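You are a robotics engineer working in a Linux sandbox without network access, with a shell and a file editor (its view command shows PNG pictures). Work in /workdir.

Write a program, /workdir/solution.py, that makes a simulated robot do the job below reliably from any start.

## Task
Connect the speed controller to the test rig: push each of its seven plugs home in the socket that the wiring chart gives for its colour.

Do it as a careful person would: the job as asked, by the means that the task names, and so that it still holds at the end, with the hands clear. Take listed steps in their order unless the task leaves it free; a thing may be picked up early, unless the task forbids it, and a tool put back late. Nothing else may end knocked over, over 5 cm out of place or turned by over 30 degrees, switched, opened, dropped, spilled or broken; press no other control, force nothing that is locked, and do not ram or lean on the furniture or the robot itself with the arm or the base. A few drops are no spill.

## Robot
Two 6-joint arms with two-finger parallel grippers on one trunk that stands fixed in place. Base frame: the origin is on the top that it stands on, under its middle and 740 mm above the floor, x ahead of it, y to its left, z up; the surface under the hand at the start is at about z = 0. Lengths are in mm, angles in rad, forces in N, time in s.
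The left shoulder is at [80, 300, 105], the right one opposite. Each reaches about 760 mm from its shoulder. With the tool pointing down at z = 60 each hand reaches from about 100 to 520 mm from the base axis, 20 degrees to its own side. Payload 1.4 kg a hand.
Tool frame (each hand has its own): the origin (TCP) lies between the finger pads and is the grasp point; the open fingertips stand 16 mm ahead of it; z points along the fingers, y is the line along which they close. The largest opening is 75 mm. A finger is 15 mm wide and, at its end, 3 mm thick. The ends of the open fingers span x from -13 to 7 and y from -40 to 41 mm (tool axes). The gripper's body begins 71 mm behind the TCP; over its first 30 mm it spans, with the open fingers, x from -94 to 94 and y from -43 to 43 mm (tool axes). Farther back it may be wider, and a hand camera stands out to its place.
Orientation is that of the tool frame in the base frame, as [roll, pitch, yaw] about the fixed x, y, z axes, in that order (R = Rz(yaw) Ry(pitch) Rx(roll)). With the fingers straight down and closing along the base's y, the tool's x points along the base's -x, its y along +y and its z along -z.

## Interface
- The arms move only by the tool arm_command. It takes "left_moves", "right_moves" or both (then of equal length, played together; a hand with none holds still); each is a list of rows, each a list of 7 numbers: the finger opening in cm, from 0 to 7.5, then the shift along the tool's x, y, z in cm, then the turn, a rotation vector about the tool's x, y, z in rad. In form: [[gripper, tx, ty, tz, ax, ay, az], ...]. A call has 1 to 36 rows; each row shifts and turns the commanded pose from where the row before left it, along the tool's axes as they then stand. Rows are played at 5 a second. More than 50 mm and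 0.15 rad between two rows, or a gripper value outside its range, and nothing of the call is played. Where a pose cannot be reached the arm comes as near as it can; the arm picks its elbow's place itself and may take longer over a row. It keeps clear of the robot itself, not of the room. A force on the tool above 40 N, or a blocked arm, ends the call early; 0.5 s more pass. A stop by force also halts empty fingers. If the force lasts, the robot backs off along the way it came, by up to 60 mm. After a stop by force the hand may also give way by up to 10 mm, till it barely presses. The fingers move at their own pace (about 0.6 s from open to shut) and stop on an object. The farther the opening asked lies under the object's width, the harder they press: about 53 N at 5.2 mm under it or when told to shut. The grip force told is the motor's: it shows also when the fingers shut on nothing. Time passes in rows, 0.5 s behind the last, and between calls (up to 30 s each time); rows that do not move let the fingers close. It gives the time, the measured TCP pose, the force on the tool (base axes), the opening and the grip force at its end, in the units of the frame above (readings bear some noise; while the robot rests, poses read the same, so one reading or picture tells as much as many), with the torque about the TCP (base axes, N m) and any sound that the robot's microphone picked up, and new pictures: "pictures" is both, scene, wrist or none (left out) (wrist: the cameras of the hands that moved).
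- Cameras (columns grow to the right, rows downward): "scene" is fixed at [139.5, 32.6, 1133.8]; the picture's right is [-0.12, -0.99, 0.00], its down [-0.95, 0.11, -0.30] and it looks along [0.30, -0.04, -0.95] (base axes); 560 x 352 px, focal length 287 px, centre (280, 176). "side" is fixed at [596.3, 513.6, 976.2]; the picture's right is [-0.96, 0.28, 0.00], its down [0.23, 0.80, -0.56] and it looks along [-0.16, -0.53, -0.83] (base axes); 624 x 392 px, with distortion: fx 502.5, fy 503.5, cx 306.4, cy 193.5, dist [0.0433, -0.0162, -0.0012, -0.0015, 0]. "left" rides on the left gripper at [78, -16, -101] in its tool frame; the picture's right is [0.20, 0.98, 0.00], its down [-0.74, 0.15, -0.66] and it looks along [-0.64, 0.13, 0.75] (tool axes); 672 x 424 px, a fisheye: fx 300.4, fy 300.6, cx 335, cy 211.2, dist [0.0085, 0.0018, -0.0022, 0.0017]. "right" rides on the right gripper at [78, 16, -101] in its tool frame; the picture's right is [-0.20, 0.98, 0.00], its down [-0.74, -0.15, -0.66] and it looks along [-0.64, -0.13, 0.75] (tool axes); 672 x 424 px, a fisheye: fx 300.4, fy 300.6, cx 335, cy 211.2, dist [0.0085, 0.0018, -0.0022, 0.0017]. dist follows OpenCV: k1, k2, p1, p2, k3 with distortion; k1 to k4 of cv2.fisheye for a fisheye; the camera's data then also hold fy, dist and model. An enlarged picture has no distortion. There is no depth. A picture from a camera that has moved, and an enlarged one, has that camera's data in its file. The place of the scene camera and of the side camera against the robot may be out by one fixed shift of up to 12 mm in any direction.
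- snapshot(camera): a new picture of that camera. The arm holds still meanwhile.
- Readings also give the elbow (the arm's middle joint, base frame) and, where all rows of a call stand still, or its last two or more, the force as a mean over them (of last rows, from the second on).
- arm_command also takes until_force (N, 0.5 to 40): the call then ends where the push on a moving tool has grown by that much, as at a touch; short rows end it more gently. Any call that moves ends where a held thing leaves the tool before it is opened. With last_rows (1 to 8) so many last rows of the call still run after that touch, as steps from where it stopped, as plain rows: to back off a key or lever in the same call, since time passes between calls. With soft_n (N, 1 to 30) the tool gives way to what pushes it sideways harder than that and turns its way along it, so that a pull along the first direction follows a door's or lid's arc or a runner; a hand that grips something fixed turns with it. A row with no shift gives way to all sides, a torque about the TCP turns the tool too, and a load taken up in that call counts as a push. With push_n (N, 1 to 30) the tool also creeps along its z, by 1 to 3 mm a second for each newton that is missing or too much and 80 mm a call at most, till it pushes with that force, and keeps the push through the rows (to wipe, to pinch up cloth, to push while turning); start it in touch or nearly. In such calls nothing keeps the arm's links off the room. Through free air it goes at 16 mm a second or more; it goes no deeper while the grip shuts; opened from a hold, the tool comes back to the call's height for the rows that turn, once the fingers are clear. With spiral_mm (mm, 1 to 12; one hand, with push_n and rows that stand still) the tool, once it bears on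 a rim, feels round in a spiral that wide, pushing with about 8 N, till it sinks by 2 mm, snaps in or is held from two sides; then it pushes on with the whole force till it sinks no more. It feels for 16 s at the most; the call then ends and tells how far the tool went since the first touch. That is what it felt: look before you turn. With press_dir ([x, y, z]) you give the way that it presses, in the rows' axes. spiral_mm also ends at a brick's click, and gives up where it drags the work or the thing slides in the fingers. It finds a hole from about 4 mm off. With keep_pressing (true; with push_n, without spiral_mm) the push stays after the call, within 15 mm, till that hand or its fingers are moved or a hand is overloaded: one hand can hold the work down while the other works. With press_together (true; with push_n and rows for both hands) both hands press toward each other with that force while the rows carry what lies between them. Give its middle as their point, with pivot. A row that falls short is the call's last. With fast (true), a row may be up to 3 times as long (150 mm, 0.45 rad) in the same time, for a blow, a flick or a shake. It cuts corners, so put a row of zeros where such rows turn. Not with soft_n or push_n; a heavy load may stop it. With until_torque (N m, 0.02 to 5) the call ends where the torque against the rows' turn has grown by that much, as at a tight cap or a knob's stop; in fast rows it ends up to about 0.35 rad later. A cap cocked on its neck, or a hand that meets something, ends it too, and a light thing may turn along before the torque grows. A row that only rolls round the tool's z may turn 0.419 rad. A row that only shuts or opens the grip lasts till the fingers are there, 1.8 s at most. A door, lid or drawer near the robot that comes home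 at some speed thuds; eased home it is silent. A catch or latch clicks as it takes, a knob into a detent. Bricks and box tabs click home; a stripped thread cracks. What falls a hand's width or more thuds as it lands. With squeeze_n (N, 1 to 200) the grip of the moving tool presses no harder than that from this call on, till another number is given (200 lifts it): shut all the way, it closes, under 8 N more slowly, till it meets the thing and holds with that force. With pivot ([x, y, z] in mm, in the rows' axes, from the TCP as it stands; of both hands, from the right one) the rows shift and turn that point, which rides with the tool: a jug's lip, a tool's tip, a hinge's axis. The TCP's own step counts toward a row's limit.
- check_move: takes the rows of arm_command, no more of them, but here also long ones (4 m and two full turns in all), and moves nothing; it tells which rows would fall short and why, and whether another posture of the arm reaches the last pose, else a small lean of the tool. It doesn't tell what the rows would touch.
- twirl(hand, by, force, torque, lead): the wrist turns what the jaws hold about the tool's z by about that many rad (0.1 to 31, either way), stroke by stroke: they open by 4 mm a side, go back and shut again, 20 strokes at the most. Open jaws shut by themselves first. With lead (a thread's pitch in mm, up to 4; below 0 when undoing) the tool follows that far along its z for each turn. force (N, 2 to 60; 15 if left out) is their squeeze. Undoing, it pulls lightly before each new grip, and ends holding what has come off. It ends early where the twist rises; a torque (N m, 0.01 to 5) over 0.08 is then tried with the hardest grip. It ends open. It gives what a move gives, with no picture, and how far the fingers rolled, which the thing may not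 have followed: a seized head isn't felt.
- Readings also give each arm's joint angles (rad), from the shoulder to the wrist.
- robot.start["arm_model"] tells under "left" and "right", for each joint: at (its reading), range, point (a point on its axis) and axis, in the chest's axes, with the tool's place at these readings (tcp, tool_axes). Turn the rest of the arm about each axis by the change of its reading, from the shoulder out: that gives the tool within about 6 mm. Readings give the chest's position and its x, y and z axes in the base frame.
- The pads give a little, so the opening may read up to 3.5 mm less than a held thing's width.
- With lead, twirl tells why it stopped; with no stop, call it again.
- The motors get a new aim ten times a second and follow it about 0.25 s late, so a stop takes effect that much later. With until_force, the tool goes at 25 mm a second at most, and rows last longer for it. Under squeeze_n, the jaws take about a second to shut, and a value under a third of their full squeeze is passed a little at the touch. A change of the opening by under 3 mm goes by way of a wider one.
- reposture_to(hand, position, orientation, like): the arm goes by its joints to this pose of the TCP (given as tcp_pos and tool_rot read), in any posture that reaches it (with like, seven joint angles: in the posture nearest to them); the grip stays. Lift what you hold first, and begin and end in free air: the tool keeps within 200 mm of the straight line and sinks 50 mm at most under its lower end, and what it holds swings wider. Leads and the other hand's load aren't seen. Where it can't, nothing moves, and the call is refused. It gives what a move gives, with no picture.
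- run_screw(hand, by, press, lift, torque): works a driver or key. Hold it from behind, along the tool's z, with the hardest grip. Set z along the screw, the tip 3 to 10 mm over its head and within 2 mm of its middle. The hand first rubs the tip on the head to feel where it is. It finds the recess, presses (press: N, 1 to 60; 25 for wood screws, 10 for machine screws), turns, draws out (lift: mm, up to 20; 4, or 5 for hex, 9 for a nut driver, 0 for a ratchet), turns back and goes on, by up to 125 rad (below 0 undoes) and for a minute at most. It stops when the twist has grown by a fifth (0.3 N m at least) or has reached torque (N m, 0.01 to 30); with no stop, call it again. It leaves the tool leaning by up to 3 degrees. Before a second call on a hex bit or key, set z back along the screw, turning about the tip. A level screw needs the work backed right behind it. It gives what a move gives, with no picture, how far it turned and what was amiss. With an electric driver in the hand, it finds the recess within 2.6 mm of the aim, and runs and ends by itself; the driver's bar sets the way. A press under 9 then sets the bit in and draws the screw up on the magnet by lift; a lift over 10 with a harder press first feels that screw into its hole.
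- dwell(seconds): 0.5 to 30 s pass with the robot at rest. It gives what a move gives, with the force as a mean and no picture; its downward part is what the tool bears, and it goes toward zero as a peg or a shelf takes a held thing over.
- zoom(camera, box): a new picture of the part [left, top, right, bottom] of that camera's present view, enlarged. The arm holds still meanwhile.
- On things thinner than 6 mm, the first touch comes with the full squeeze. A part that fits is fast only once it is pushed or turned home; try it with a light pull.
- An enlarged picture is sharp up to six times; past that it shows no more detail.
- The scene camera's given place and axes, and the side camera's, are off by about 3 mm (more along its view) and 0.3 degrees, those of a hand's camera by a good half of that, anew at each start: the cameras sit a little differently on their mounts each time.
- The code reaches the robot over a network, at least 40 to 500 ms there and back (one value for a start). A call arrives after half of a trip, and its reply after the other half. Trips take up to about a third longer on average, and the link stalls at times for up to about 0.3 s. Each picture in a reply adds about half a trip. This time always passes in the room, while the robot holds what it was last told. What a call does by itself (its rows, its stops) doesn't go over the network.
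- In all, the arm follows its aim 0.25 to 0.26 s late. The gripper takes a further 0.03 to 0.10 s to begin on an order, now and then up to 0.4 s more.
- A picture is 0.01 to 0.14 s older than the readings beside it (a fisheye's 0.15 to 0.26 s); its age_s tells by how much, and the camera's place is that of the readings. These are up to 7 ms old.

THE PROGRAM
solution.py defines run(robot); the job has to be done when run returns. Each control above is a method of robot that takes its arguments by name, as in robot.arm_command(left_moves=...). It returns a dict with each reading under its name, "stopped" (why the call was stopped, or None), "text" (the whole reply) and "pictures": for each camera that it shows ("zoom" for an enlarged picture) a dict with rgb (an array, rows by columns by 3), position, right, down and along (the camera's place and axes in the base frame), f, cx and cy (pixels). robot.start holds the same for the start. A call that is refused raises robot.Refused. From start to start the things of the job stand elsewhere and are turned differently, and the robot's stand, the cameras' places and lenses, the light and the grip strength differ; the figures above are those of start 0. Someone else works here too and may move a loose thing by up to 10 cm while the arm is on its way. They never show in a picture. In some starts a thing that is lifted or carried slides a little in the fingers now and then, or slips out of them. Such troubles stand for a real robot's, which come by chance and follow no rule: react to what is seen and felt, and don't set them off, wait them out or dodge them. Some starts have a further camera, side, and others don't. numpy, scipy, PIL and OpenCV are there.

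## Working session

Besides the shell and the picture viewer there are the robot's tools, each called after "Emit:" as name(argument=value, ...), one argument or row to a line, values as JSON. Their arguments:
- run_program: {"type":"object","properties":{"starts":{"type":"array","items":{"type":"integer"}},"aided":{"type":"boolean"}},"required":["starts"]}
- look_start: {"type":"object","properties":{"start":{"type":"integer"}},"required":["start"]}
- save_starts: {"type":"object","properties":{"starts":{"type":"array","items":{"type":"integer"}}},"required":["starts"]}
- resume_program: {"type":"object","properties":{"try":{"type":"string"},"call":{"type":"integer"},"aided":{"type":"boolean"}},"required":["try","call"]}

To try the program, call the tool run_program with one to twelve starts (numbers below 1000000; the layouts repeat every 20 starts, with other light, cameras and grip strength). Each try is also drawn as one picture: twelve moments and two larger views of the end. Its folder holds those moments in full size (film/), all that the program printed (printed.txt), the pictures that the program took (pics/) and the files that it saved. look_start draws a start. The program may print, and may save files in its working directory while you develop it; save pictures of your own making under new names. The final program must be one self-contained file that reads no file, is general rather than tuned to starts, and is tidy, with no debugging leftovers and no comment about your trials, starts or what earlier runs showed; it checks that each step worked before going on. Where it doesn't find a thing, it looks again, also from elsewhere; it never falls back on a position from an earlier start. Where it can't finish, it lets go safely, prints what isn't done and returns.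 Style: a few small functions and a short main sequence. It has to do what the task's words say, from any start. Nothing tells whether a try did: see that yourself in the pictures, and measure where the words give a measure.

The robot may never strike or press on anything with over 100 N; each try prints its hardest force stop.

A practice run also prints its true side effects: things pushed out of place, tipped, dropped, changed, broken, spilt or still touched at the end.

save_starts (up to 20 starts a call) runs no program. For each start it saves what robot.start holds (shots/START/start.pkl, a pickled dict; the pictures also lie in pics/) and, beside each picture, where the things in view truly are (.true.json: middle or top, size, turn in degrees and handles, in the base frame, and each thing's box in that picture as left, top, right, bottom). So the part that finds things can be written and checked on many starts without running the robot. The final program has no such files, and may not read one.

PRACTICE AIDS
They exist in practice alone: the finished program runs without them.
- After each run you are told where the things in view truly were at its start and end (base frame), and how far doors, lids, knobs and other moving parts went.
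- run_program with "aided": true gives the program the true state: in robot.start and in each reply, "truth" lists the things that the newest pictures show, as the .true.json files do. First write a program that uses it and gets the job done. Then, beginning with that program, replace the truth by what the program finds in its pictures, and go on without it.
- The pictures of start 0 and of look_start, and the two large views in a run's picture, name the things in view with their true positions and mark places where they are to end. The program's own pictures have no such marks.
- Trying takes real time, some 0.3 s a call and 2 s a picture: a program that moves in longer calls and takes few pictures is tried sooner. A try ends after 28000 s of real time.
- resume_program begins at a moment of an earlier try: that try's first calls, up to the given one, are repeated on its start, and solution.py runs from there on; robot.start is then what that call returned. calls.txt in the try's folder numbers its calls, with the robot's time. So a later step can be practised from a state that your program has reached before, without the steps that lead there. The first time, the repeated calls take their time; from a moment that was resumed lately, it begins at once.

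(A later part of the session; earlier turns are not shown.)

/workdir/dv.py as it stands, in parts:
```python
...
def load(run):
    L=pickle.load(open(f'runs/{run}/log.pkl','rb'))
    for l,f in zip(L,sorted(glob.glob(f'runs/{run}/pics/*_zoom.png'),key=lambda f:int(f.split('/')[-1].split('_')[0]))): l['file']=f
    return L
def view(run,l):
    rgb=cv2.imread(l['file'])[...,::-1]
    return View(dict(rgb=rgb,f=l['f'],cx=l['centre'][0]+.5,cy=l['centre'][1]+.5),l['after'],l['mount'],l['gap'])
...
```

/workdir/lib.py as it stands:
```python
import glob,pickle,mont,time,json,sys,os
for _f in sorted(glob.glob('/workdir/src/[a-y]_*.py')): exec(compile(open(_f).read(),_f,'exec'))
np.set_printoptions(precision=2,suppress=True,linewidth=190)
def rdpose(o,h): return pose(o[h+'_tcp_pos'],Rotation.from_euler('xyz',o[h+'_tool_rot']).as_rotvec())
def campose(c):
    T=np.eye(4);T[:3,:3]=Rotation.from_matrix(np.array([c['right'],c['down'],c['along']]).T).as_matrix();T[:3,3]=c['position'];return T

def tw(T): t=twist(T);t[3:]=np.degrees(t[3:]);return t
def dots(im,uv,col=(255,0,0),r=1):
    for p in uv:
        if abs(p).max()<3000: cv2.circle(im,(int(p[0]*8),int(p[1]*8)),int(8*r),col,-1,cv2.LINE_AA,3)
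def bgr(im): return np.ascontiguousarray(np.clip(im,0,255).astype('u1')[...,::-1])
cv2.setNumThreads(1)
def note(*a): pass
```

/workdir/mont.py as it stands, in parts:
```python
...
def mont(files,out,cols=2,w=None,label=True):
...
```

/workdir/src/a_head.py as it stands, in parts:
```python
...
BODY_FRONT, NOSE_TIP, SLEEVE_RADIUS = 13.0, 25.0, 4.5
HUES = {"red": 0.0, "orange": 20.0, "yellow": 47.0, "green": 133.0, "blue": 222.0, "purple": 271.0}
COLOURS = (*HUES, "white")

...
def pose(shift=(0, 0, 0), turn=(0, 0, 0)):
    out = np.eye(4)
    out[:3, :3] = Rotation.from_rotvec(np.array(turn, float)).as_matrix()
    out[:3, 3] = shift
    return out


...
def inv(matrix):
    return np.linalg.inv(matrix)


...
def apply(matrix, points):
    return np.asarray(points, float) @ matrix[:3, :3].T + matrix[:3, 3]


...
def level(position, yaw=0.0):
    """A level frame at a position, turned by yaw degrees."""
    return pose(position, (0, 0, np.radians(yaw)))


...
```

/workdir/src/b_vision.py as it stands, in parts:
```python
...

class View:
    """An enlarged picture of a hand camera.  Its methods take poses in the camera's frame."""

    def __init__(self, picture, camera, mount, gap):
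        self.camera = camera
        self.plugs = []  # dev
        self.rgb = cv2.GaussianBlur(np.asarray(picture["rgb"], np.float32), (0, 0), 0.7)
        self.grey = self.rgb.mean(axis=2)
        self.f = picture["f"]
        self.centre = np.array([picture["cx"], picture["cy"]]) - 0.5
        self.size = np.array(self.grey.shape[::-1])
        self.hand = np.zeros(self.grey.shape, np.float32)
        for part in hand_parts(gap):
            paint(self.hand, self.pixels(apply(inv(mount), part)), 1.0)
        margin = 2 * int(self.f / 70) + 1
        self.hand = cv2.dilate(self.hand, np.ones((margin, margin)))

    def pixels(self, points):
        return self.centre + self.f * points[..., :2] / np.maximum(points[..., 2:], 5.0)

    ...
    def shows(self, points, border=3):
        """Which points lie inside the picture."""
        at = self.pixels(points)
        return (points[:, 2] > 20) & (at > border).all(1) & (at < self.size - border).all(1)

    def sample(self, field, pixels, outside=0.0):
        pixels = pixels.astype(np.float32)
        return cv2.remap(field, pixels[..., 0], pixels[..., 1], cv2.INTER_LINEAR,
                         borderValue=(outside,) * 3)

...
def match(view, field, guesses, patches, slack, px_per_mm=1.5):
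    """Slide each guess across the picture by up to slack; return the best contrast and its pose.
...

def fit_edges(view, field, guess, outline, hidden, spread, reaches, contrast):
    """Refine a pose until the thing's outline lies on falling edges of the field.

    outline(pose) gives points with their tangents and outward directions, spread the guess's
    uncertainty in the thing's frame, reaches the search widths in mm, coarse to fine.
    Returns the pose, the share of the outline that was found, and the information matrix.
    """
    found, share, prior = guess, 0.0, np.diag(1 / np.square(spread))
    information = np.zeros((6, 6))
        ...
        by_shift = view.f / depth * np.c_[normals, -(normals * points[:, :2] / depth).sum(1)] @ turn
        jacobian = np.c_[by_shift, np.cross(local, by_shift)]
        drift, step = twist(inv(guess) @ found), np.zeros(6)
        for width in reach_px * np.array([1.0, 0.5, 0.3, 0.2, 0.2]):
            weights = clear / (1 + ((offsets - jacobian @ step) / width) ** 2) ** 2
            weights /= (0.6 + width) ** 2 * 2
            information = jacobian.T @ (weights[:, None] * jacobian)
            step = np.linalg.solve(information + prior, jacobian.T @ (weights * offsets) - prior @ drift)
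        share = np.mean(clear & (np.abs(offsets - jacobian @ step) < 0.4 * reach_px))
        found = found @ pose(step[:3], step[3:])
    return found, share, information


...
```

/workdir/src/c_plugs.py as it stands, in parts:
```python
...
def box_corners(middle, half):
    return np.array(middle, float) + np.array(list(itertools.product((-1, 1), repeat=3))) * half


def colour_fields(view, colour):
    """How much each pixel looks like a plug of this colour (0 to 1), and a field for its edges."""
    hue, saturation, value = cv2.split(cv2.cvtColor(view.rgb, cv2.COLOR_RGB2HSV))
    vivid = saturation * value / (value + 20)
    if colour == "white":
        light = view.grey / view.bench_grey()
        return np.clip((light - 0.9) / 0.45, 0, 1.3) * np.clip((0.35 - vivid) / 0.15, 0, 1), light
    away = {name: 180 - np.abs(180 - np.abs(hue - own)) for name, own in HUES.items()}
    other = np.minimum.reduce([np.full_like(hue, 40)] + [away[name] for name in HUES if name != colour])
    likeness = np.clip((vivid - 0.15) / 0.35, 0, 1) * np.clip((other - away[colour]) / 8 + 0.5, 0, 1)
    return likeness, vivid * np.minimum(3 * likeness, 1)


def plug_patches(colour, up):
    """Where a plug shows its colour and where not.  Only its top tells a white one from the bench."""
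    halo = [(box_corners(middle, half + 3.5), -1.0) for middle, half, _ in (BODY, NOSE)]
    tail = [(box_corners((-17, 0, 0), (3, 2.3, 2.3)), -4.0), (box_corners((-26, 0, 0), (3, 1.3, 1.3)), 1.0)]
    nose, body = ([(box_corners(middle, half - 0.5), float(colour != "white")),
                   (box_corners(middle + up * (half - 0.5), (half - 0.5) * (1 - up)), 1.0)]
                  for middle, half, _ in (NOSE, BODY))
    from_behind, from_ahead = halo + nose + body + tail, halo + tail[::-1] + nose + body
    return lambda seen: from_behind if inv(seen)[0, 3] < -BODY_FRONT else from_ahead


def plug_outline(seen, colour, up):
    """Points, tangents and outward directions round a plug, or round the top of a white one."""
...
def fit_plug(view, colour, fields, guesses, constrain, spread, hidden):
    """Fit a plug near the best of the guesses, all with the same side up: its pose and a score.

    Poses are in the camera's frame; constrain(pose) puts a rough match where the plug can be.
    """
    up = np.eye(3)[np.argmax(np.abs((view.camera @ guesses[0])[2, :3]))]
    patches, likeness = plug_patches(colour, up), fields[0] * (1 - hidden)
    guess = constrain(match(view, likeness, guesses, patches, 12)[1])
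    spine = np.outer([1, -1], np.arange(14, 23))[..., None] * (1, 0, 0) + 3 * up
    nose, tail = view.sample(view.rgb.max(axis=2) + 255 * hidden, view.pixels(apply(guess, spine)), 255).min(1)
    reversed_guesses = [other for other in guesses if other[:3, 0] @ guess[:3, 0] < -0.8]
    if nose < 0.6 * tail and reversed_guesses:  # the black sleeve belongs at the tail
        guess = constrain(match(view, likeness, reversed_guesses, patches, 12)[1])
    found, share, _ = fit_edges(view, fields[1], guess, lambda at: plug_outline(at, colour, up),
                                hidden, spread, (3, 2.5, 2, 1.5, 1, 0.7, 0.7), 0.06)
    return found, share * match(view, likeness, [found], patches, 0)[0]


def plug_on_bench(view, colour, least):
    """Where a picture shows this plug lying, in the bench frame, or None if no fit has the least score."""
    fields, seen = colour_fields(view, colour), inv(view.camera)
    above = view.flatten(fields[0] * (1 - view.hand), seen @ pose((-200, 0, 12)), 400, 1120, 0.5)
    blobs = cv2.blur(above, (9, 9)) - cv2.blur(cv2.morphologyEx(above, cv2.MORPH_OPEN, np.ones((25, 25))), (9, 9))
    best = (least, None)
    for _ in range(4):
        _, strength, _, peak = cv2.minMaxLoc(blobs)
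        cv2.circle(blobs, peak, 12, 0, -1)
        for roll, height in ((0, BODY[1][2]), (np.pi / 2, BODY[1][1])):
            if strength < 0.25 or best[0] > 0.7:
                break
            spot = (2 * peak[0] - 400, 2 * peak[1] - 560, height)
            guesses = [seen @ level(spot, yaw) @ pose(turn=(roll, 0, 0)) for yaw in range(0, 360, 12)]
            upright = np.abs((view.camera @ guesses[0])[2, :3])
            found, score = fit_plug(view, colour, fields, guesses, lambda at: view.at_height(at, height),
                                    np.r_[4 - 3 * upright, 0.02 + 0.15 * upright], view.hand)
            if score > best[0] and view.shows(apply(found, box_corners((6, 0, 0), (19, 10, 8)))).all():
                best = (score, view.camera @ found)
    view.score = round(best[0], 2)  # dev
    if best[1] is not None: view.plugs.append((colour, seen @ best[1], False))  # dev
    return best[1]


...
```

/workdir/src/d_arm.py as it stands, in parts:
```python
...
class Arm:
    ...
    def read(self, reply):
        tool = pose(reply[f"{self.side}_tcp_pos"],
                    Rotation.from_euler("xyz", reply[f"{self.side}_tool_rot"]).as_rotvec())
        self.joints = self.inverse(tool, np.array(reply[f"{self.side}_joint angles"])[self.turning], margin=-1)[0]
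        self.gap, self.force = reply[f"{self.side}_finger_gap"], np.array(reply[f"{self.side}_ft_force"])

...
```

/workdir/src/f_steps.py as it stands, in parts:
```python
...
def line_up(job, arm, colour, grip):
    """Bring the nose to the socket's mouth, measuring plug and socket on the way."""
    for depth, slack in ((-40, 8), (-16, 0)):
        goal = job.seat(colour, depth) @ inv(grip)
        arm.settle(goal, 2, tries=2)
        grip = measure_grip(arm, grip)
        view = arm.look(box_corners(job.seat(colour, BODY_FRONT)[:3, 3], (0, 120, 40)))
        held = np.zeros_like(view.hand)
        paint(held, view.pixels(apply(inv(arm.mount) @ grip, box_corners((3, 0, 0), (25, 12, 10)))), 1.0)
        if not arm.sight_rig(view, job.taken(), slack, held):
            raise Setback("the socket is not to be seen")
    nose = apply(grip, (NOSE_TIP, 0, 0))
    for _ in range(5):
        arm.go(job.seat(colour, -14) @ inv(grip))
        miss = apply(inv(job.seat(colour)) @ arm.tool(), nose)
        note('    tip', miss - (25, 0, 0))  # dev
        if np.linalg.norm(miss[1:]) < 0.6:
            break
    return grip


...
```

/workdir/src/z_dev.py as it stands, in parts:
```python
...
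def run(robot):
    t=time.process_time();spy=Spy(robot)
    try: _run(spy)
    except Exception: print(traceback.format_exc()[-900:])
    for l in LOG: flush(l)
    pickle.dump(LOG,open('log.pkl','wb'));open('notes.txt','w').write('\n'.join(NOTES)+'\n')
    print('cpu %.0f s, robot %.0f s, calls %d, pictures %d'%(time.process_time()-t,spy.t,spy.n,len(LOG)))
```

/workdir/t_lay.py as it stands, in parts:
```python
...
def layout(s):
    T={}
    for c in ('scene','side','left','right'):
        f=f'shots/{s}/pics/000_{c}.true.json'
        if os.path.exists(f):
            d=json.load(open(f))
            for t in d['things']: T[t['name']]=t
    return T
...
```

View /workdir/v/a.png

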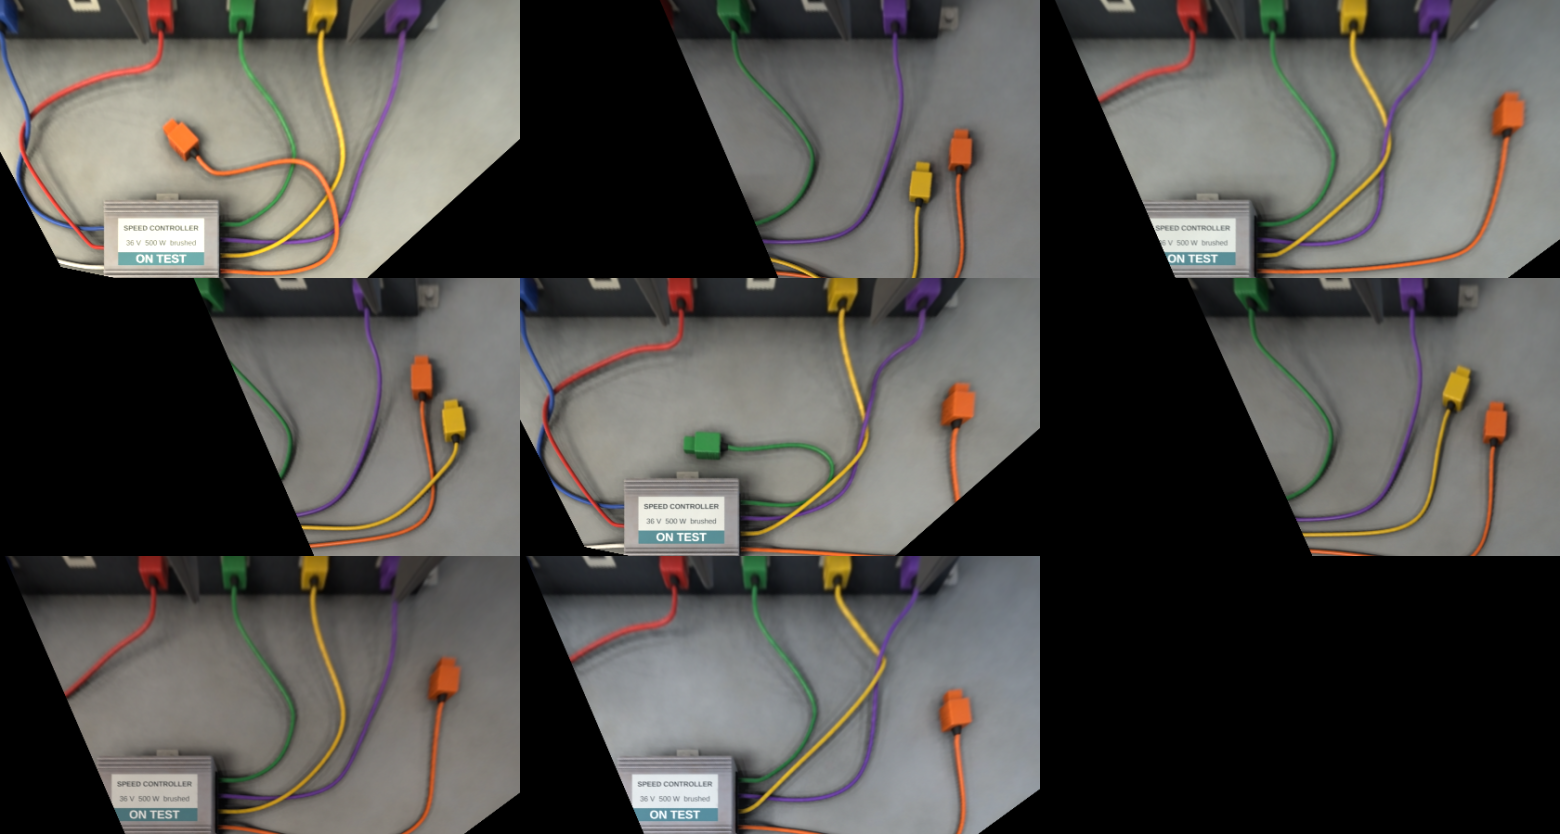

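```bash
cd /workdir && cat t_lay.py; ls runs; cat > t_det.py <<'E'
# detector regression: views taken before the first grasp, against the layout's truth
from lib import *
import dv,re
from multiprocessing import Pool
def truth(L):
    T={}
    for f in glob.glob(f'shots/{L}/pics/*.true.json'):
        d=json.load(open(f))
        for t in (d if isinstance(d,list) else d.get('things',[])):
            if 'loom plug' in t['name']: T[t['name'].split()[0]]=t
    return T
if __name__=='__main__': print(truth(0))
E
python t_det.py | cut -c1-900; ls shots/0/pics
```

```text
from lib import *
def layout(s):
    T={}
    for c in ('scene','side','left','right'):
        f=f'shots/{s}/pics/000_{c}.true.json'
        if os.path.exists(f):
            d=json.load(open(f))
            for t in d['things']: T[t['name']]=t
    return T
if __name__=='__main__':
  for s in range(20):
    T=layout(s);g=T['green loom lead']['corners'];r=[p for p in g if p[2]>12];
    b=[p for p in T['blue loom lead']['corners'] if p[2]>12]
    y0=r[0][1]+56 if r else np.nan;fx=r[0][0]+206 if r else np.nan
    print(s,'face~%.0f y0 %.0f'%(fx,y0),' '.join('%s(%.0f,%.0f)'%(c[0],T[c+' loom plug']['centre'][0]-fx,T[c+' loom plug']['centre'][1]-y0) for c in ('white','red','blue','green','purple','yellow','orange') if c+' loom plug' in T),'tray',T.get('scrap tray',{}).get('centre'))
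002_start0
003_start6
004_start4
004_start6
005_start0
006_start0
006_start14
006_start19
006_start2
006_start7
007_start0
007_start2
008_start2
008_start6
009_start2
009_start6
010_start0
010_start2
011_start0
011_start2
011_start5
011_start7
012_start20
012_start21
012_start22
012_start23
012_start24
012_start26
012_start27
012_start28
012_start29
012_start30
012_start31
012_start32
{'green': {'name': 'green loom plug', 'centre': [338.0, -46.0, 8.0], 'size': [21.0, 16.0, 38.0], 'yaw': 3.0, 'tilt': 90, 'foot_top_z': [0.0, 16.0]}, 'purple': {'name': 'purple loom plug', 'centre': [435.0, -69.0, 8.0], 'size': [21.0, 16.0, 38.0], 'yaw': 1.0, 'tilt': 90, 'foot_top_z': [0.0, 16.0], 'box': [3, 62, 22, 93]}, 'yellow': {'name': 'yellow loom plug', 'centre': [373.0, -212.0, 8.0], 'size': [21.0, 16.0, 38.0], 'yaw': -86.0, 'tilt': 90, 'foot_top_z': [0.0, 16.0]}, 'orange': {'name': 'orange loom plug', 'centre': [388.0, -254.0, 8.0], 'size': [21.0, 16.0, 38.0], 'yaw': -92.0, 'tilt': 90, 'foot_top_z': [0.0, 16.0]}, 'blue': {'name': 'blue loom plug', 'centre': [342.0, 63.0, 8.0], 'size': [21.0, 16.0, 38.0], 'yaw': 180.0, 'tilt': 90, 'foot_top_z': [0.0, 16.0], 'box': [37, -49, 113, 25]}, 'red': {'name': 'red loom plug', 'centre': [378.0, 117.0, 8.0], 'size': [21.0, 16.0, 38.0], 'yaw'
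000_left.json
000_left.png
000_left.true.json
000_right.json
000_right.png
000_right.true.json
000_scene.json
000_scene.png
000_scene.true.json
000_side.json
000_side.png
000_side.true.json
```

```bash
cd /workdir && cat > t_det.py <<'E'
# detector regression: views taken before a plug was first touched, against the layout's truth
from lib import *
import dv,re
from multiprocessing import Pool
from t_lay import layout
def bench_truth(s):
    T=layout(s%20);r=[p for p in T['green loom lead']['corners'] if p[2]>12][0]
    return {c:level(np.array(T[c+' loom plug']['centre'])-(r[0]+206,r[1]+56,0),T[c+' loom plug']['yaw']+90)@pose((-6,0,0)) for c in COLOURS if c+' loom plug' in T}
def one(run):
    s=int(run.split('start')[1]);T=bench_truth(s);first={};sub=None;out=[]
    for line in open(f'runs/{run}/notes.txt'):
        if line.startswith('=='): sub=line.split()[3]
        m=re.match(r'\s+plug \[(\d+)\]',line)
        if m: first.setdefault(sub,int(m[1]))
    L=[l for l in dv.load(run) if l['fn'][-1] in('look_over','pick')][:LIMIT]
    for l in L:
        v=dv.view(run,l)
        for c in T:
            if l['n']>first.get(c,1e9): continue
            P=apply(inv(v.camera)@T[c],box_corners((6,0,0),(25,13,8)))
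            vis=v.shows(P).all() and not v.sample(v.hand,v.pixels(P)[None]).any()
            if not vis and v.shows(P).any(): continue
            f=plug_on_bench(v,c,0.0)
            out.append((run,l['n'],l['fn'][-1],c,vis,v.score,None if f is None else tw(inv(T[c])@f)))
    return out
LIMIT=22
if __name__=='__main__':
    runs=sorted(os.path.basename(r) for a in sys.argv[1:] for r in glob.glob('runs/'+a+'*'))
    R=sum(Pool(2).map(one,runs,1),[]);pickle.dump(R,open('v/det.pkl','wb'))
    for c in COLOURS:
        V=[r for r in R if r[3]==c and r[4]];N=[r for r in R if r[3]==c and not r[4]]
        good=[r for r in V if r[6] is not None and abs(r[6][:2]).max()<6 and abs(r[6][3:]).max()<15]
        bad=[r for r in V if not any(r is g for g in good)]
        print(c,len(V),'good',len(good),'score pct 0/5/25/50',np.percentile([r[5] for r in good],(0,5,25,50)),'absent max',np.sort([0]+[r[5] for r in N])[-3:])
        for r in bad[:5]: print('    bad',r[0],r[1],r[2],r[5],None if r[6] is None else r[6].round())
E
time python t_det.py 011 012
```

```text
red 76 good 74 score pct 0/5/25/50 [0.47 0.62 0.79 0.84] absent max [0. 0. 0.]
    bad 011_start5 57 pick 0.32 [-434.  -38.    0.    0.   -0.   35.]
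    bad 012_start29 66 look_over 0.72 [ 0. -2.  3. 90.  0.  0.]
orange 96 good 90 score pct 0/5/25/50 [0.31 0.33 0.44 0.54] absent max [0.02 0.03 0.03]
    bad 012_start22 48 look_over 0.47 [-1.  3.  3. 90.  2.  3.]
    bad 012_start22 66 look_over 0.59 [-1.  2.  3. 90.  3.  3.]
    bad 012_start22 86 look_over 0.49 [-0.  3.  3. 90.  3.  3.]
    bad 012_start23 75 pick 0.43 [ 1. -4.  0. -0.  0. 25.]
    bad 012_start26 83 pick 0.61 [-2. -1. -0.  0.  0. 87.]
yellow 66 good 60 score pct 0/5/25/50 [0.27 0.3  0.41 0.49] absent max [0. 0. 0.]
    bad 012_start20 44 look_over 0.39 [ 0.  3.  3. 90.  1.  1.]
    bad 012_start22 48 look_over 0.39 [-1.  3.  2. 90.  2.  2.]
    bad 012_start22 66 look_over 0.41 [-1.  3.  3. 90.  2.  2.]
    bad 012_start22 86 look_over 0.38 [-0.  3.  3. 90.  2.  2.]
    bad 012_start29 140 look_over 0.35 [  8.   0.  -0.  -0.   0. 169.]
green 67 good 64 score pct 0/5/25/50 [0.46 0.5  0.59 0.71] absent max [0. 0. 0.]
    bad 012_start22 81 look_over 0.18 [  -1.    7.   -0.    0.   -0. -118.]
    bad 012_start30 32 look_over 0.44 [ 1.  1.  3. 90.  1.  1.]
    bad 012_start30 44 look_over 0.62 [ 0.  1.  3. 90.  1.  1.]
blue 69 good 69 score pct 0/5/25/50 [0.41 0.46 0.67 0.81] absent max [0.04 0.05 0.05]
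purple 84 good 72 score pct 0/5/25/50 [0.4  0.45 0.59 0.67] absent max [0.   0.   0.05]
    bad 012_start20 50 look_over 0.54 [-0.  2.  3. 90.  0.  1.]
    bad 012_start20 82 look_over 0.62 [-0.  1.  2. 90.  2.  2.]
    bad 012_start22 54 look_over 0.72 [-0.  2.  3. 90.  0.  0.]
    bad 012_start22 60 look_over 0.43 [ 0.  2.  3. 90.  0. -0.]
    bad 012_start23 132 look_over 0.49 [ 0.  1.  2. 90. -0.  0.]
white 75 good 60 score pct 0/5/25/50 [0.74 0.78 0.86 0.94] absent max [0.26 0.28 0.29]
    bad 012_start21 42 pick 0.24 [-1. 12. -0.  0. -0. 81.]
    bad 012_start21 67 look_over 0.25 [ -98. -356.    0.    0.    0.    7.]
    bad 012_start21 91 look_over 0.27 [ -99. -357.    3.   90.    5.    5.]
    bad 012_start22 88 pick 0.03 [-43.   7.   3.  70. -68. -68.]
    bad 012_start23 41 look_over 0.23 [-155. -267.    0.   -0.   -0.   -2.]
real	4m6.204s
user	7m42.006s
sys	0m2.668s
```

```bash
cd /workdir && cat > t_bad.py <<'E'
from lib import *
import dv
from t_det import bench_truth
R=pickle.load(open('v/det.pkl','rb'));ims=[]
cond=eval('lambda c,fn,sc,e,bad:'+sys.argv[1])
for r in R:
    bad=not(r[6] is not None and abs(r[6][:2]).max()<6 and abs(r[6][3:]).max()<15)
    if r[4] and cond(r[3],r[2],r[5],r[6],bad):
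        l=[l for l in dv.load(r[0]) if l['n']==r[1]][0];v=dv.view(r[0],l);T=bench_truth(int(r[0].split('start')[1]))[r[3]]
        P=v.pixels(apply(inv(v.camera)@T,box_corners((0,0,0),(45,40,0))));lo=np.maximum(P.min(0),0).astype(int);hi=P.max(0).astype(int)
        im=v.rgb.copy().clip(0,255).astype('u1');f=colour_fields(v,r[3])[0]
        if r[6] is not None:
            p=inv(v.camera)@T@pose(r[6][:3],np.radians(r[6][3:]));dots(im,v.pixels(apply(p,plug_outline(p,r[3],np.eye(3)[np.argmax(abs((v.camera@p)[2,:3]))])[0])),(0,255,255),.8)
        for a in (im,np.dstack([f*200]*3)):
            a=cv2.resize(bgr(a[lo[1]:hi[1],lo[0]:hi[0]]),(240,240));cv2.putText(a,'%s %d %s %.2f'%(r[0][-2:],r[1],r[2][0],r[5]),(3,16),0,.55,(0,255,0),1);ims.append(a)
print(len(ims)//2);mont.mont(ims[:36],'v/a.png',6,240)
E
python t_bad.py "bad and (e is None or abs(e[3]-90)>5 or c=='white')"
```

```text
25
```

View /workdir/v/a.png

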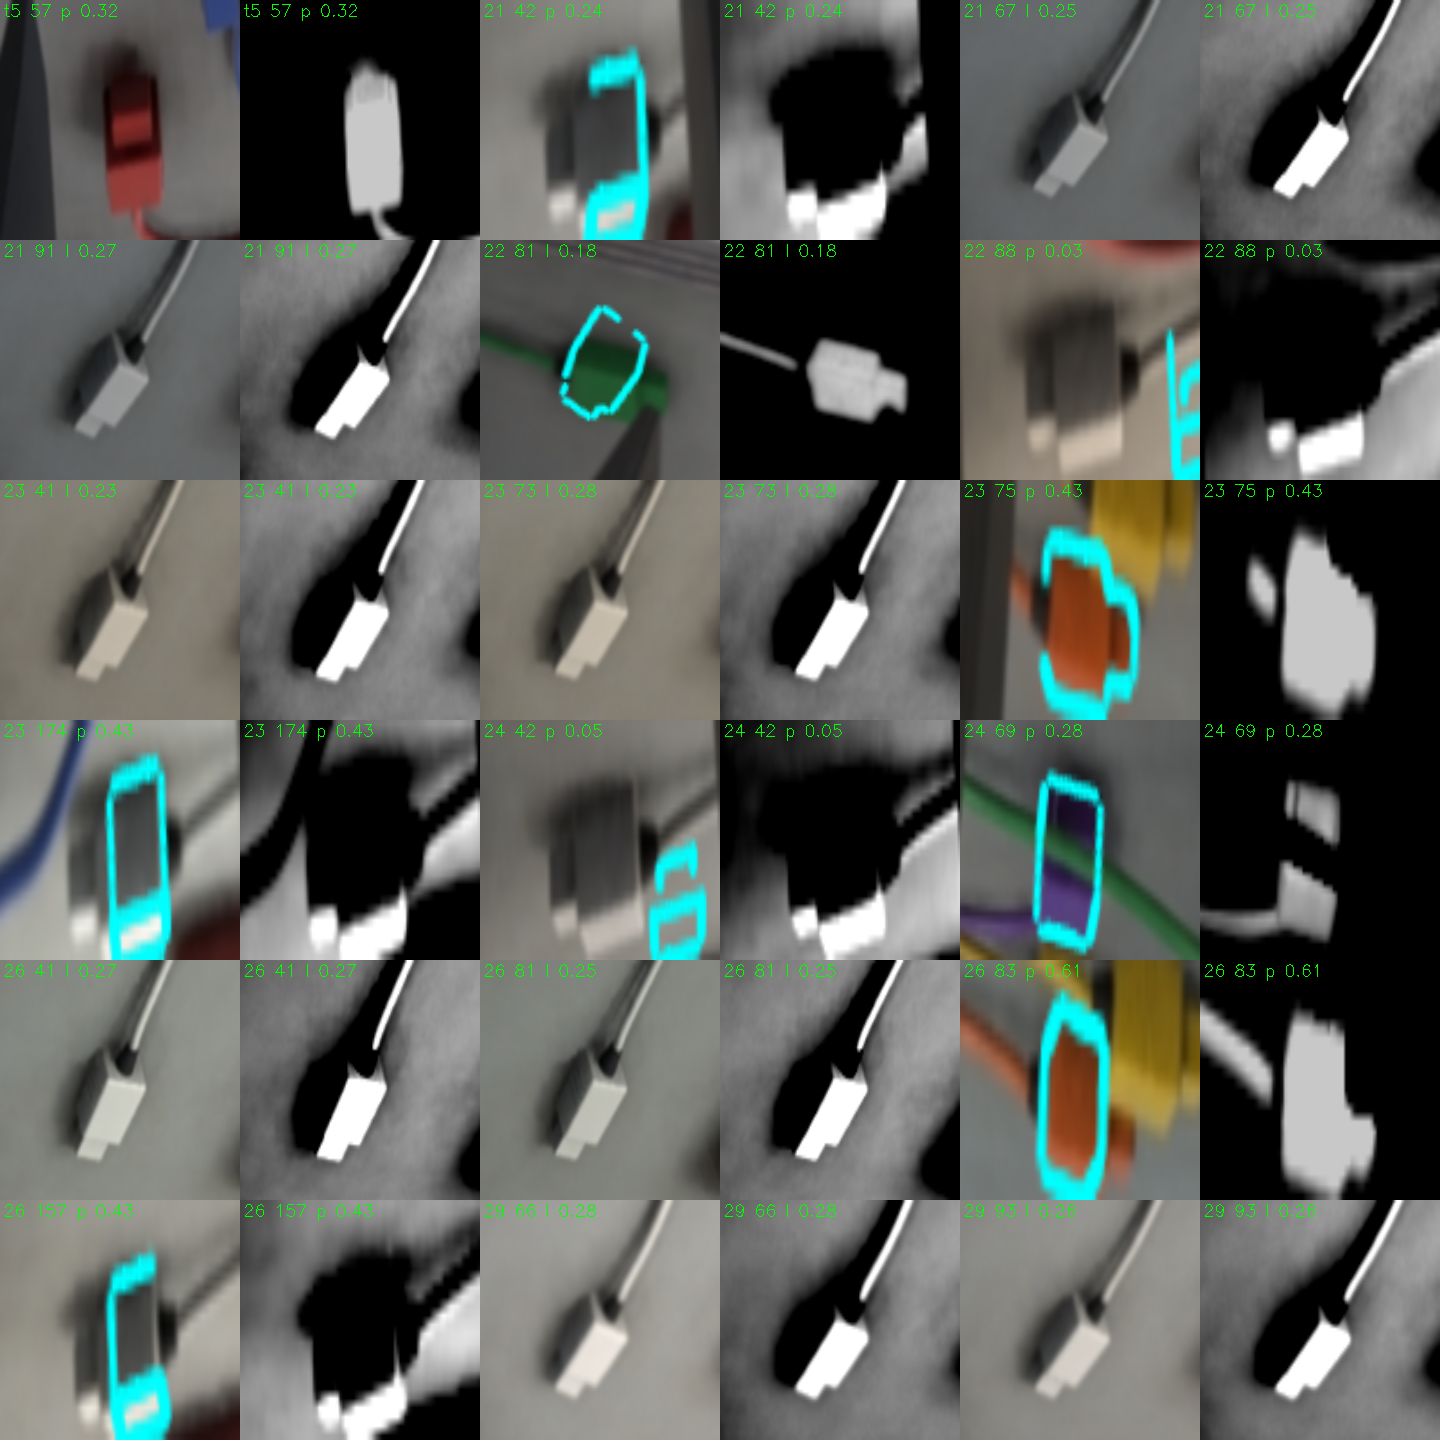

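```bash
cd /workdir && python - <<'E'
import re
p='src/b_vision.py';s=open(p).read()
s=s.replace('''        self.rgb = cv2.GaussianBlur(np.asarray(picture["rgb"], np.float32), (0, 0), 0.7)
''','''        self.rgb = white_balanced(cv2.GaussianBlur(np.asarray(picture["rgb"], np.float32), (0, 0), 0.7))
''')
s=s.replace('''class View:
''','''def white_balanced(rgb):
    """The picture without the colour cast that its light, nearly grey parts show."""
    pixels = rgb[::4, ::4].reshape(-1, 3) + 1
    grey = pixels.mean(1, keepdims=True)
    plain = (np.abs(pixels / grey - 1).max(1) < 0.2) & (grey[:, 0] >= np.median(grey))
    return rgb / np.median((pixels / grey)[plain], axis=0) if plain.any() else rgb


class View:
''')
open(p,'w').write(s)
p='t_det.py';s=open(p).read()
s=s.replace("            if l['n']>first.get(c,1e9): continue\n","            if l['n']>first.get(c,1e9) or l['fn'][-1]=='pick' and l['n']!=first.get(c): continue\n")
open(p,'w').write(s)
E
cat > t_hue.py <<'E'
from lib import *
import dv
from t_det import bench_truth
for run in sorted(os.path.basename(r) for r in glob.glob('runs/012*')):
    L=[l for l in dv.load(run) if l['fn'][-1]=='look_over'][:2];T=bench_truth(int(run.split('start')[1]));o={}
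    for l in L:
        v=dv.view(run,l);hsv=cv2.cvtColor(v.rgb,cv2.COLOR_RGB2HSV)
        for c in HUES:
            P=apply(inv(v.camera)@T[c],[(0,0,8)])
            if v.shows(P,10).all(): o[c]=v.sample(hsv,v.pixels(P)[None])[0,0]
    print(run[-2:],' '.join('%s %3.0f/%.2f'%(c[0],o[c][0],o[c][1]) for c in HUES if c in o))
E
python t_hue.py; time python t_det.py 011 012
```

```text
20 r   2/0.73 o  20/0.80 y  47/0.83 g 133/0.56 b 224/0.68 p 267/0.57
21 r   2/0.75 o  19/0.80 y  45/0.83 g 134/0.58 b 223/0.70 p 267/0.60
22 r   2/0.76 o  20/0.80 y  47/0.84 g 133/0.58 b 224/0.70 p 268/0.60
23 r   2/0.76 o  19/0.78 y  46/0.83 g 134/0.58 b 224/0.70 p 267/0.57
24 r   2/0.77 o  19/0.80 y  46/0.83 g 132/0.57 b 224/0.69 p 268/0.58
26 r   2/0.78 o  19/0.80 y  46/0.83 g 133/0.56 b 224/0.70 p 268/0.58
27 
28 
29 r   2/0.77 o  19/0.80 y  46/0.86 g 134/0.59 b 224/0.68 p 267/0.58
30 r   2/0.76 o  19/0.81 y  45/0.85 g 134/0.59 b 224/0.70 p 268/0.58
31 r   1/0.78 o  18/0.78 y  45/0.83 g 134/0.59 b 223/0.72 p 268/0.58
32 r   2/0.73 o  19/0.78 y  47/0.84 g 134/0.57 b 224/0.70 p 268/0.58
red 71 good 71 score pct 0/5/25/50 [0.52 0.67 0.81 0.83] absent max [0. 0. 0.]
orange 88 good 88 score pct 0/5/25/50 [0.37 0.42 0.52 0.62] absent max [0.   0.03 0.03]
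yellow 62 good 61 score pct 0/5/25/50 [0.33 0.33 0.48 0.57] absent max [0. 0. 0.]
    bad 012_start29 140 look_over 0.34 [  8.   0.  -0.  -0.   0. 169.]
green 65 good 59 score pct 0/5/25/50 [0.46 0.51 0.55 0.71] absent max [0. 0. 0.]
    bad 012_start22 81 look_over 0.18 [  -1.    7.   -0.    0.   -0. -119.]
    bad 012_start23 32 look_over 0.51 [ 1.  1.  3. 90.  0.  0.]
    bad 012_start23 44 look_over 0.74 [-0.  1.  3. 90.  0.  1.]
    bad 012_start23 172 look_over 0.6 [ 0.  1.  3. 90. -0.  0.]
    bad 012_start30 32 look_over 0.47 [ 1.  1.  3. 90.  1.  1.]
blue 68 good 68 score pct 0/5/25/50 [0.56 0.66 0.79 0.85] absent max [0.04 0.06 0.06]
purple 80 good 80 score pct 0/5/25/50 [0.39 0.49 0.66 0.77] absent max [0. 0. 0.]
white 69 good 60 score pct 0/5/25/50 [0.75 0.79 0.86 0.94] absent max [0.26 0.28 0.29]
    bad 012_start21 67 look_over 0.25 [-106. -288.    0.    0.   -0.    7.]
    bad 012_start21 91 look_over 0.27 [ -99. -357.    3.   90.    5.    5.]
    bad 012_start23 41 look_over 0.23 [-155. -267.    0.   -0.   -0.   -2.]
    bad 012_start23 73 look_over 0.28 [-159. -335.    3.   90.   -2.   -2.]
    bad 012_start26 41 look_over 0.27 [-147. -256.    0.    0.   -0.   -5.]
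real	3m34.932s
user	6m36.631s
sys	0m9.114s
```

```bash
cd /workdir && python t_bad.py "(c in ('yellow','orange') and sc<0.42) or (c=='green' and bad)"
```

```text
18
```

View /workdir/v/a.png

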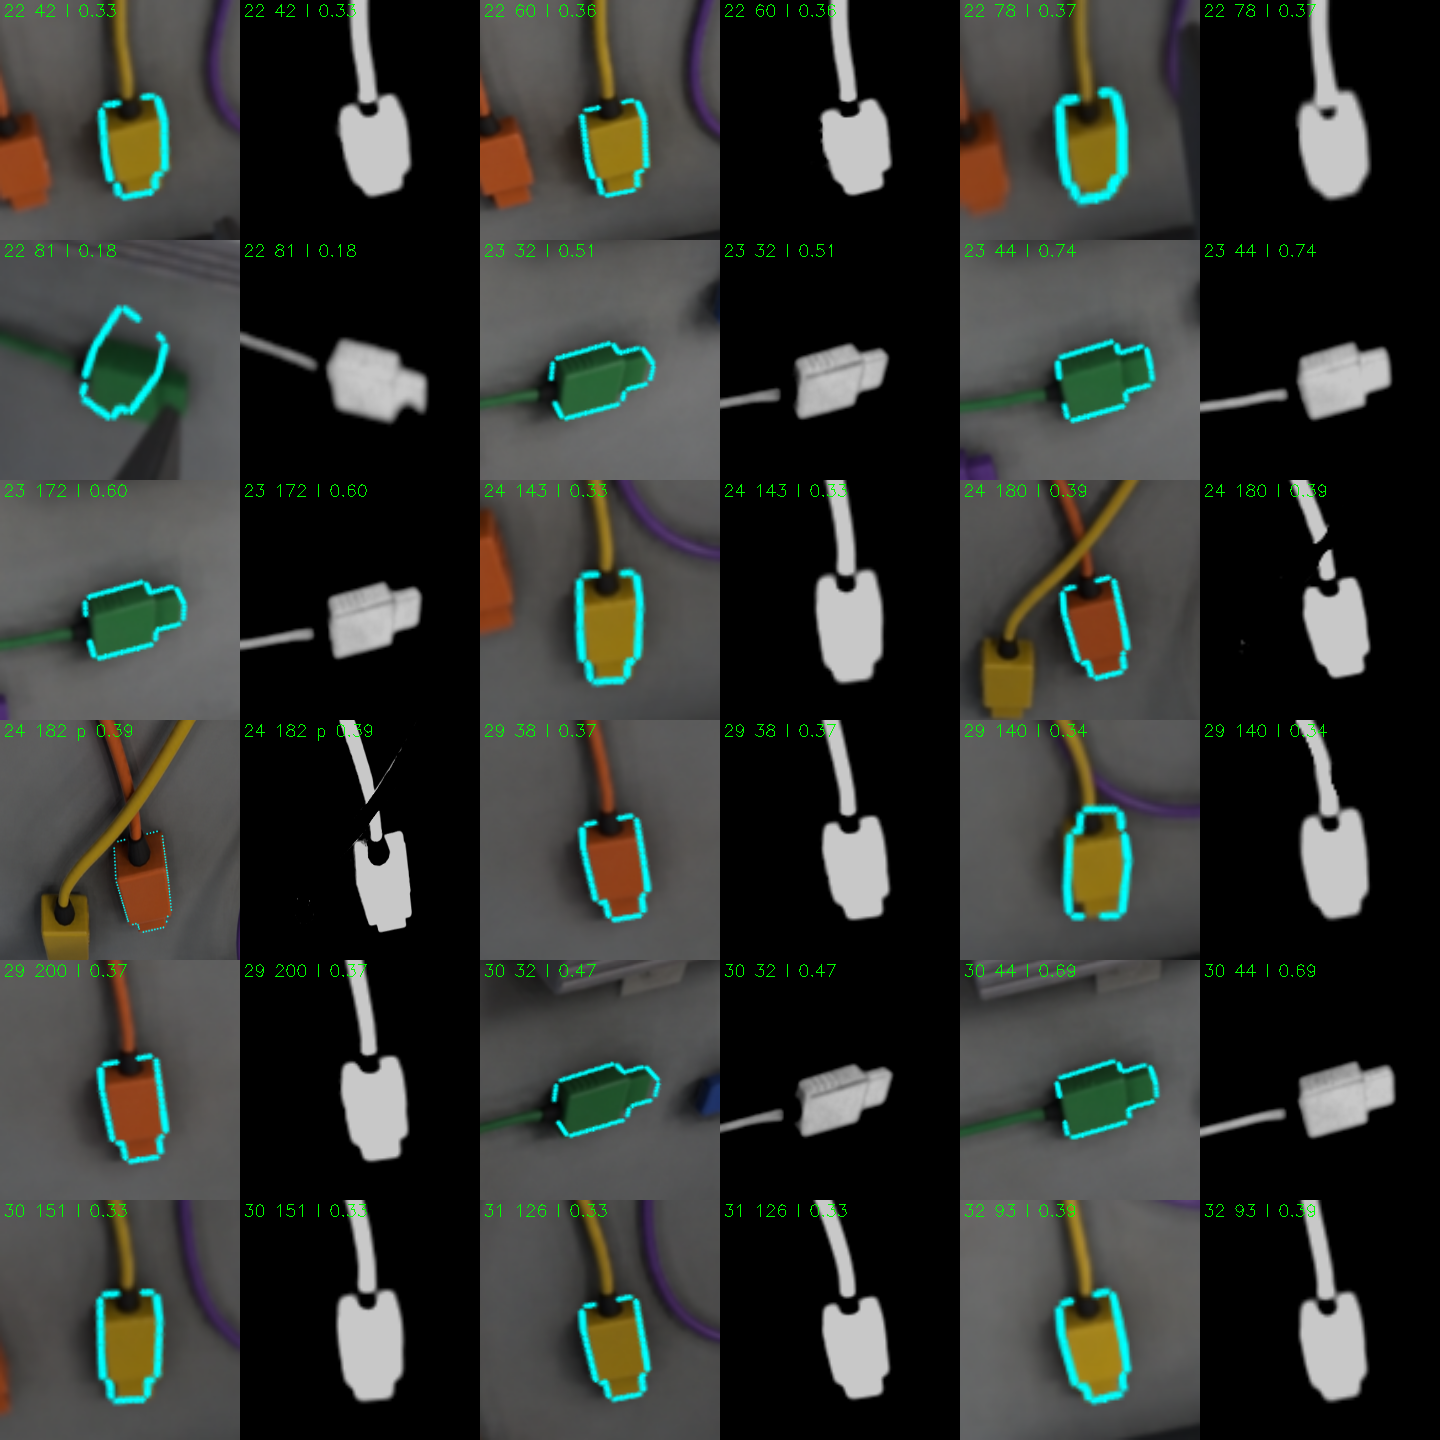

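```bash
cd /workdir && python - <<'E'
p='src/a_head.py';s=open(p).read()
s=s.replace('''HUES = {"red": 0.0, "orange": 20.0, "yellow": 47.0, "green": 133.0, "blue": 222.0, "purple": 271.0}
''','''HUES = {"red": 1.0, "orange": 20.0, "yellow": 46.0, "green": 133.0, "blue": 223.0, "purple": 269.0}
SATURATIONS = {"red": 0.76, "orange": 0.8, "yellow": 0.84, "green": 0.56, "blue": 0.68, "purple": 0.56}
''')
open(p,'w').write(s)
p='src/c_plugs.py';s=open(p).read()
s=s.replace('''    likeness = np.clip((vivid - 0.15) / 0.35, 0, 1) * np.clip((other - away[colour]) / 8 + 0.5, 0, 1)
    return likeness, vivid * np.minimum(3 * likeness, 1)''','''    own = np.clip((other - away[colour]) / 8 + 0.5, 0, 1)
    likeness = own * np.clip(2 * vivid / SATURATIONS[colour] - 0.7, 0, 1)
    return likeness, vivid * np.minimum(3 * own * np.clip((vivid - 0.15) / 0.35, 0, 1), 1)''')
s=s.replace("(box_corners((-26, 0, 0), (3, 1.3, 1.3)), 1.0)]","(box_corners((-26, 0, 0), (3, 1.3, 1.3)), 2.0)]")
s=s.replace("(3, 2.3, 2.3)), -4.0)","(3, 2.3, 2.3)), -3.0)")
s=s.replace("np.ones((25, 25))","np.ones((18, 18))").replace("    for _ in range(4):\n        _, strength","    for _ in range(5):\n        _, strength")
s=s.replace("            if score > best[0] and view.shows","            score *= 0.85 if roll else 1.0\n            if score > best[0] and view.shows")
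open(p,'w').write(s)
E
time python t_det.py 011 012
```

```text
red 71 good 71 score pct 0/5/25/50 [0.51 0.64 0.74 0.76] absent max [0. 0. 0.]
orange 88 good 88 score pct 0/5/25/50 [0.36 0.42 0.52 0.63] absent max [0. 0. 0.]
yellow 62 good 62 score pct 0/5/25/50 [0.33 0.34 0.46 0.54] absent max [0. 0. 0.]
green 65 good 65 score pct 0/5/25/50 [0.47 0.49 0.55 0.72] absent max [0. 0. 0.]
blue 68 good 68 score pct 0/5/25/50 [0.54 0.64 0.73 0.77] absent max [0.04 0.04 0.05]
purple 80 good 80 score pct 0/5/25/50 [0.38 0.51 0.68 0.8 ] absent max [0. 0. 0.]
white 69 good 67 score pct 0/5/25/50 [0.74 0.75 0.82 0.92] absent max [0.2  0.25 0.27]
    bad 012_start26 81 look_over 0.23 [-147. -251.    0.    0.   -0.   -5.]
    bad 012_start30 41 look_over 0.21 [ -73. -352.    0.    0.    0.    7.]
real	3m24.338s
user	6m22.959s
sys	0m9.473s
```

```bash
cd /workdir && cat > t_sc.py <<'E'
from lib import *
import lib,dv
from t_det import bench_truth
R=pickle.load(open('v/det.pkl','rb'))
fe=lib.fit_edges;S=[]
def spy(*a):
    o=fe(*a);S.append(o[1]);return o
lib.fit_edges=spy
for r in [r for r in R if r[4] and r[5]<0.5 and r[3]!='white'][::4]:
    l=[l for l in dv.load(r[0]) if l['n']==r[1]][0];v=dv.view(r[0],l);S.clear()
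    f=lib.plug_on_bench(v,r[3],0);print(r[0][-2:],r[1],r[3],v.score,'share %.2f contrast %.2f'%(S[0],v.score/S[0]),'px/mm %.1f'%(v.f/(inv(v.camera)@f)[2,3]),r[6].round(1))
E
python t_sc.py
```

```text
t5 91 yellow 0.35 share 0.47 contrast 0.74 px/mm 1.1 [ 1.4 -0.3 -0.   0.1  0.   4. ]
20 56 orange 0.43 share 0.49 contrast 0.87 px/mm 1.4 [ 0.9 -0.   0.1 -0.1 -0.1 -2. ]
21 38 orange 0.48 share 0.57 contrast 0.84 px/mm 1.2 [ 1.1  0.5  0.  -0.1 -0.1 -0.7]
22 42 orange 0.49 share 0.62 contrast 0.79 px/mm 1.1 [ 0.8  0.7 -0.2  0.  -0.   1.7]
22 60 yellow 0.33 share 0.43 contrast 0.77 px/mm 1.3 [ 0.5  0.1 -0.  -0.1 -0.1 -3.9]
22 81 green 0.49 share 0.84 contrast 0.58 px/mm 1.0 [-0.7 -2.9 -0.   0.   0.   1.3]
24 38 orange 0.46 share 0.55 contrast 0.83 px/mm 1.2 [ 0.8  1.3  0.1 -0.1 -0.1 -1. ]
26 108 yellow 0.4 share 0.53 contrast 0.75 px/mm 1.1 [ 0.2 -0.2  0.   0.1 -0.1  2.5]
29 42 green 0.47 share 0.74 contrast 0.64 px/mm 2.7 [ 2.   0.1 -0.5 -0.   0.2  0.7]
29 200 orange 0.36 share 0.45 contrast 0.80 px/mm 1.2 [ 0.6 -0.9  0.   0.1 -0.   1.9]
30 151 yellow 0.34 share 0.44 contrast 0.77 px/mm 1.1 [ 0.6 -0.5  0.  -0.1  0.  -4.1]
32 93 yellow 0.37 share 0.51 contrast 0.72 px/mm 1.0 [ 1.1  0.1 -0.   0.1 -0.   3.8]
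```

```bash
cd /workdir && python - <<'E'
p='src/b_vision.py';s=open(p).read()
s=s.replace("def fit_edges(view, field, guess, outline, hidden, spread, reaches, contrast):","def fit_edges(view, field, guess, outline, hidden, spread, reaches, contrast, blur_px=0.0):")
s=s.replace("< 0.4 * reach_px))","< 0.4 * reach_px + blur_px))")
open(p,'w').write(s)
p='src/c_plugs.py';s=open(p).read()
s=s.replace("(3, 2.5, 2, 1.5, 1, 0.7, 0.7), 0.06)","(3, 2.5, 2, 1.5, 1, 0.7, 0.7), 0.06, 0.7)")
open(p,'w').write(s)
E
time python t_det.py 011 012
```

```text
red 71 good 71 score pct 0/5/25/50 [0.58 0.7  0.78 0.81] absent max [0. 0. 0.]
orange 88 good 88 score pct 0/5/25/50 [0.52 0.57 0.72 0.78] absent max [0. 0. 0.]
yellow 62 good 62 score pct 0/5/25/50 [0.48 0.52 0.59 0.7 ] absent max [0. 0. 0.]
green 65 good 65 score pct 0/5/25/50 [0.59 0.62 0.66 0.78] absent max [0. 0. 0.]
blue 68 good 68 score pct 0/5/25/50 [0.69 0.74 0.79 0.82] absent max [0.05 0.05 0.06]
purple 80 good 80 score pct 0/5/25/50 [0.47 0.53 0.74 0.82] absent max [0. 0. 0.]
white 69 good 67 score pct 0/5/25/50 [0.81 0.83 0.9  0.99] absent max [0.25 0.28 0.3 ]
    bad 012_start26 81 look_over 0.28 [-147. -251.    0.    0.   -0.   -5.]
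    bad 012_start30 41 look_over 0.26 [ -81. -284.   -0.    0.   -0.    7.]
real	2m36.268s
user	4m57.457s
sys	0m9.303s
```

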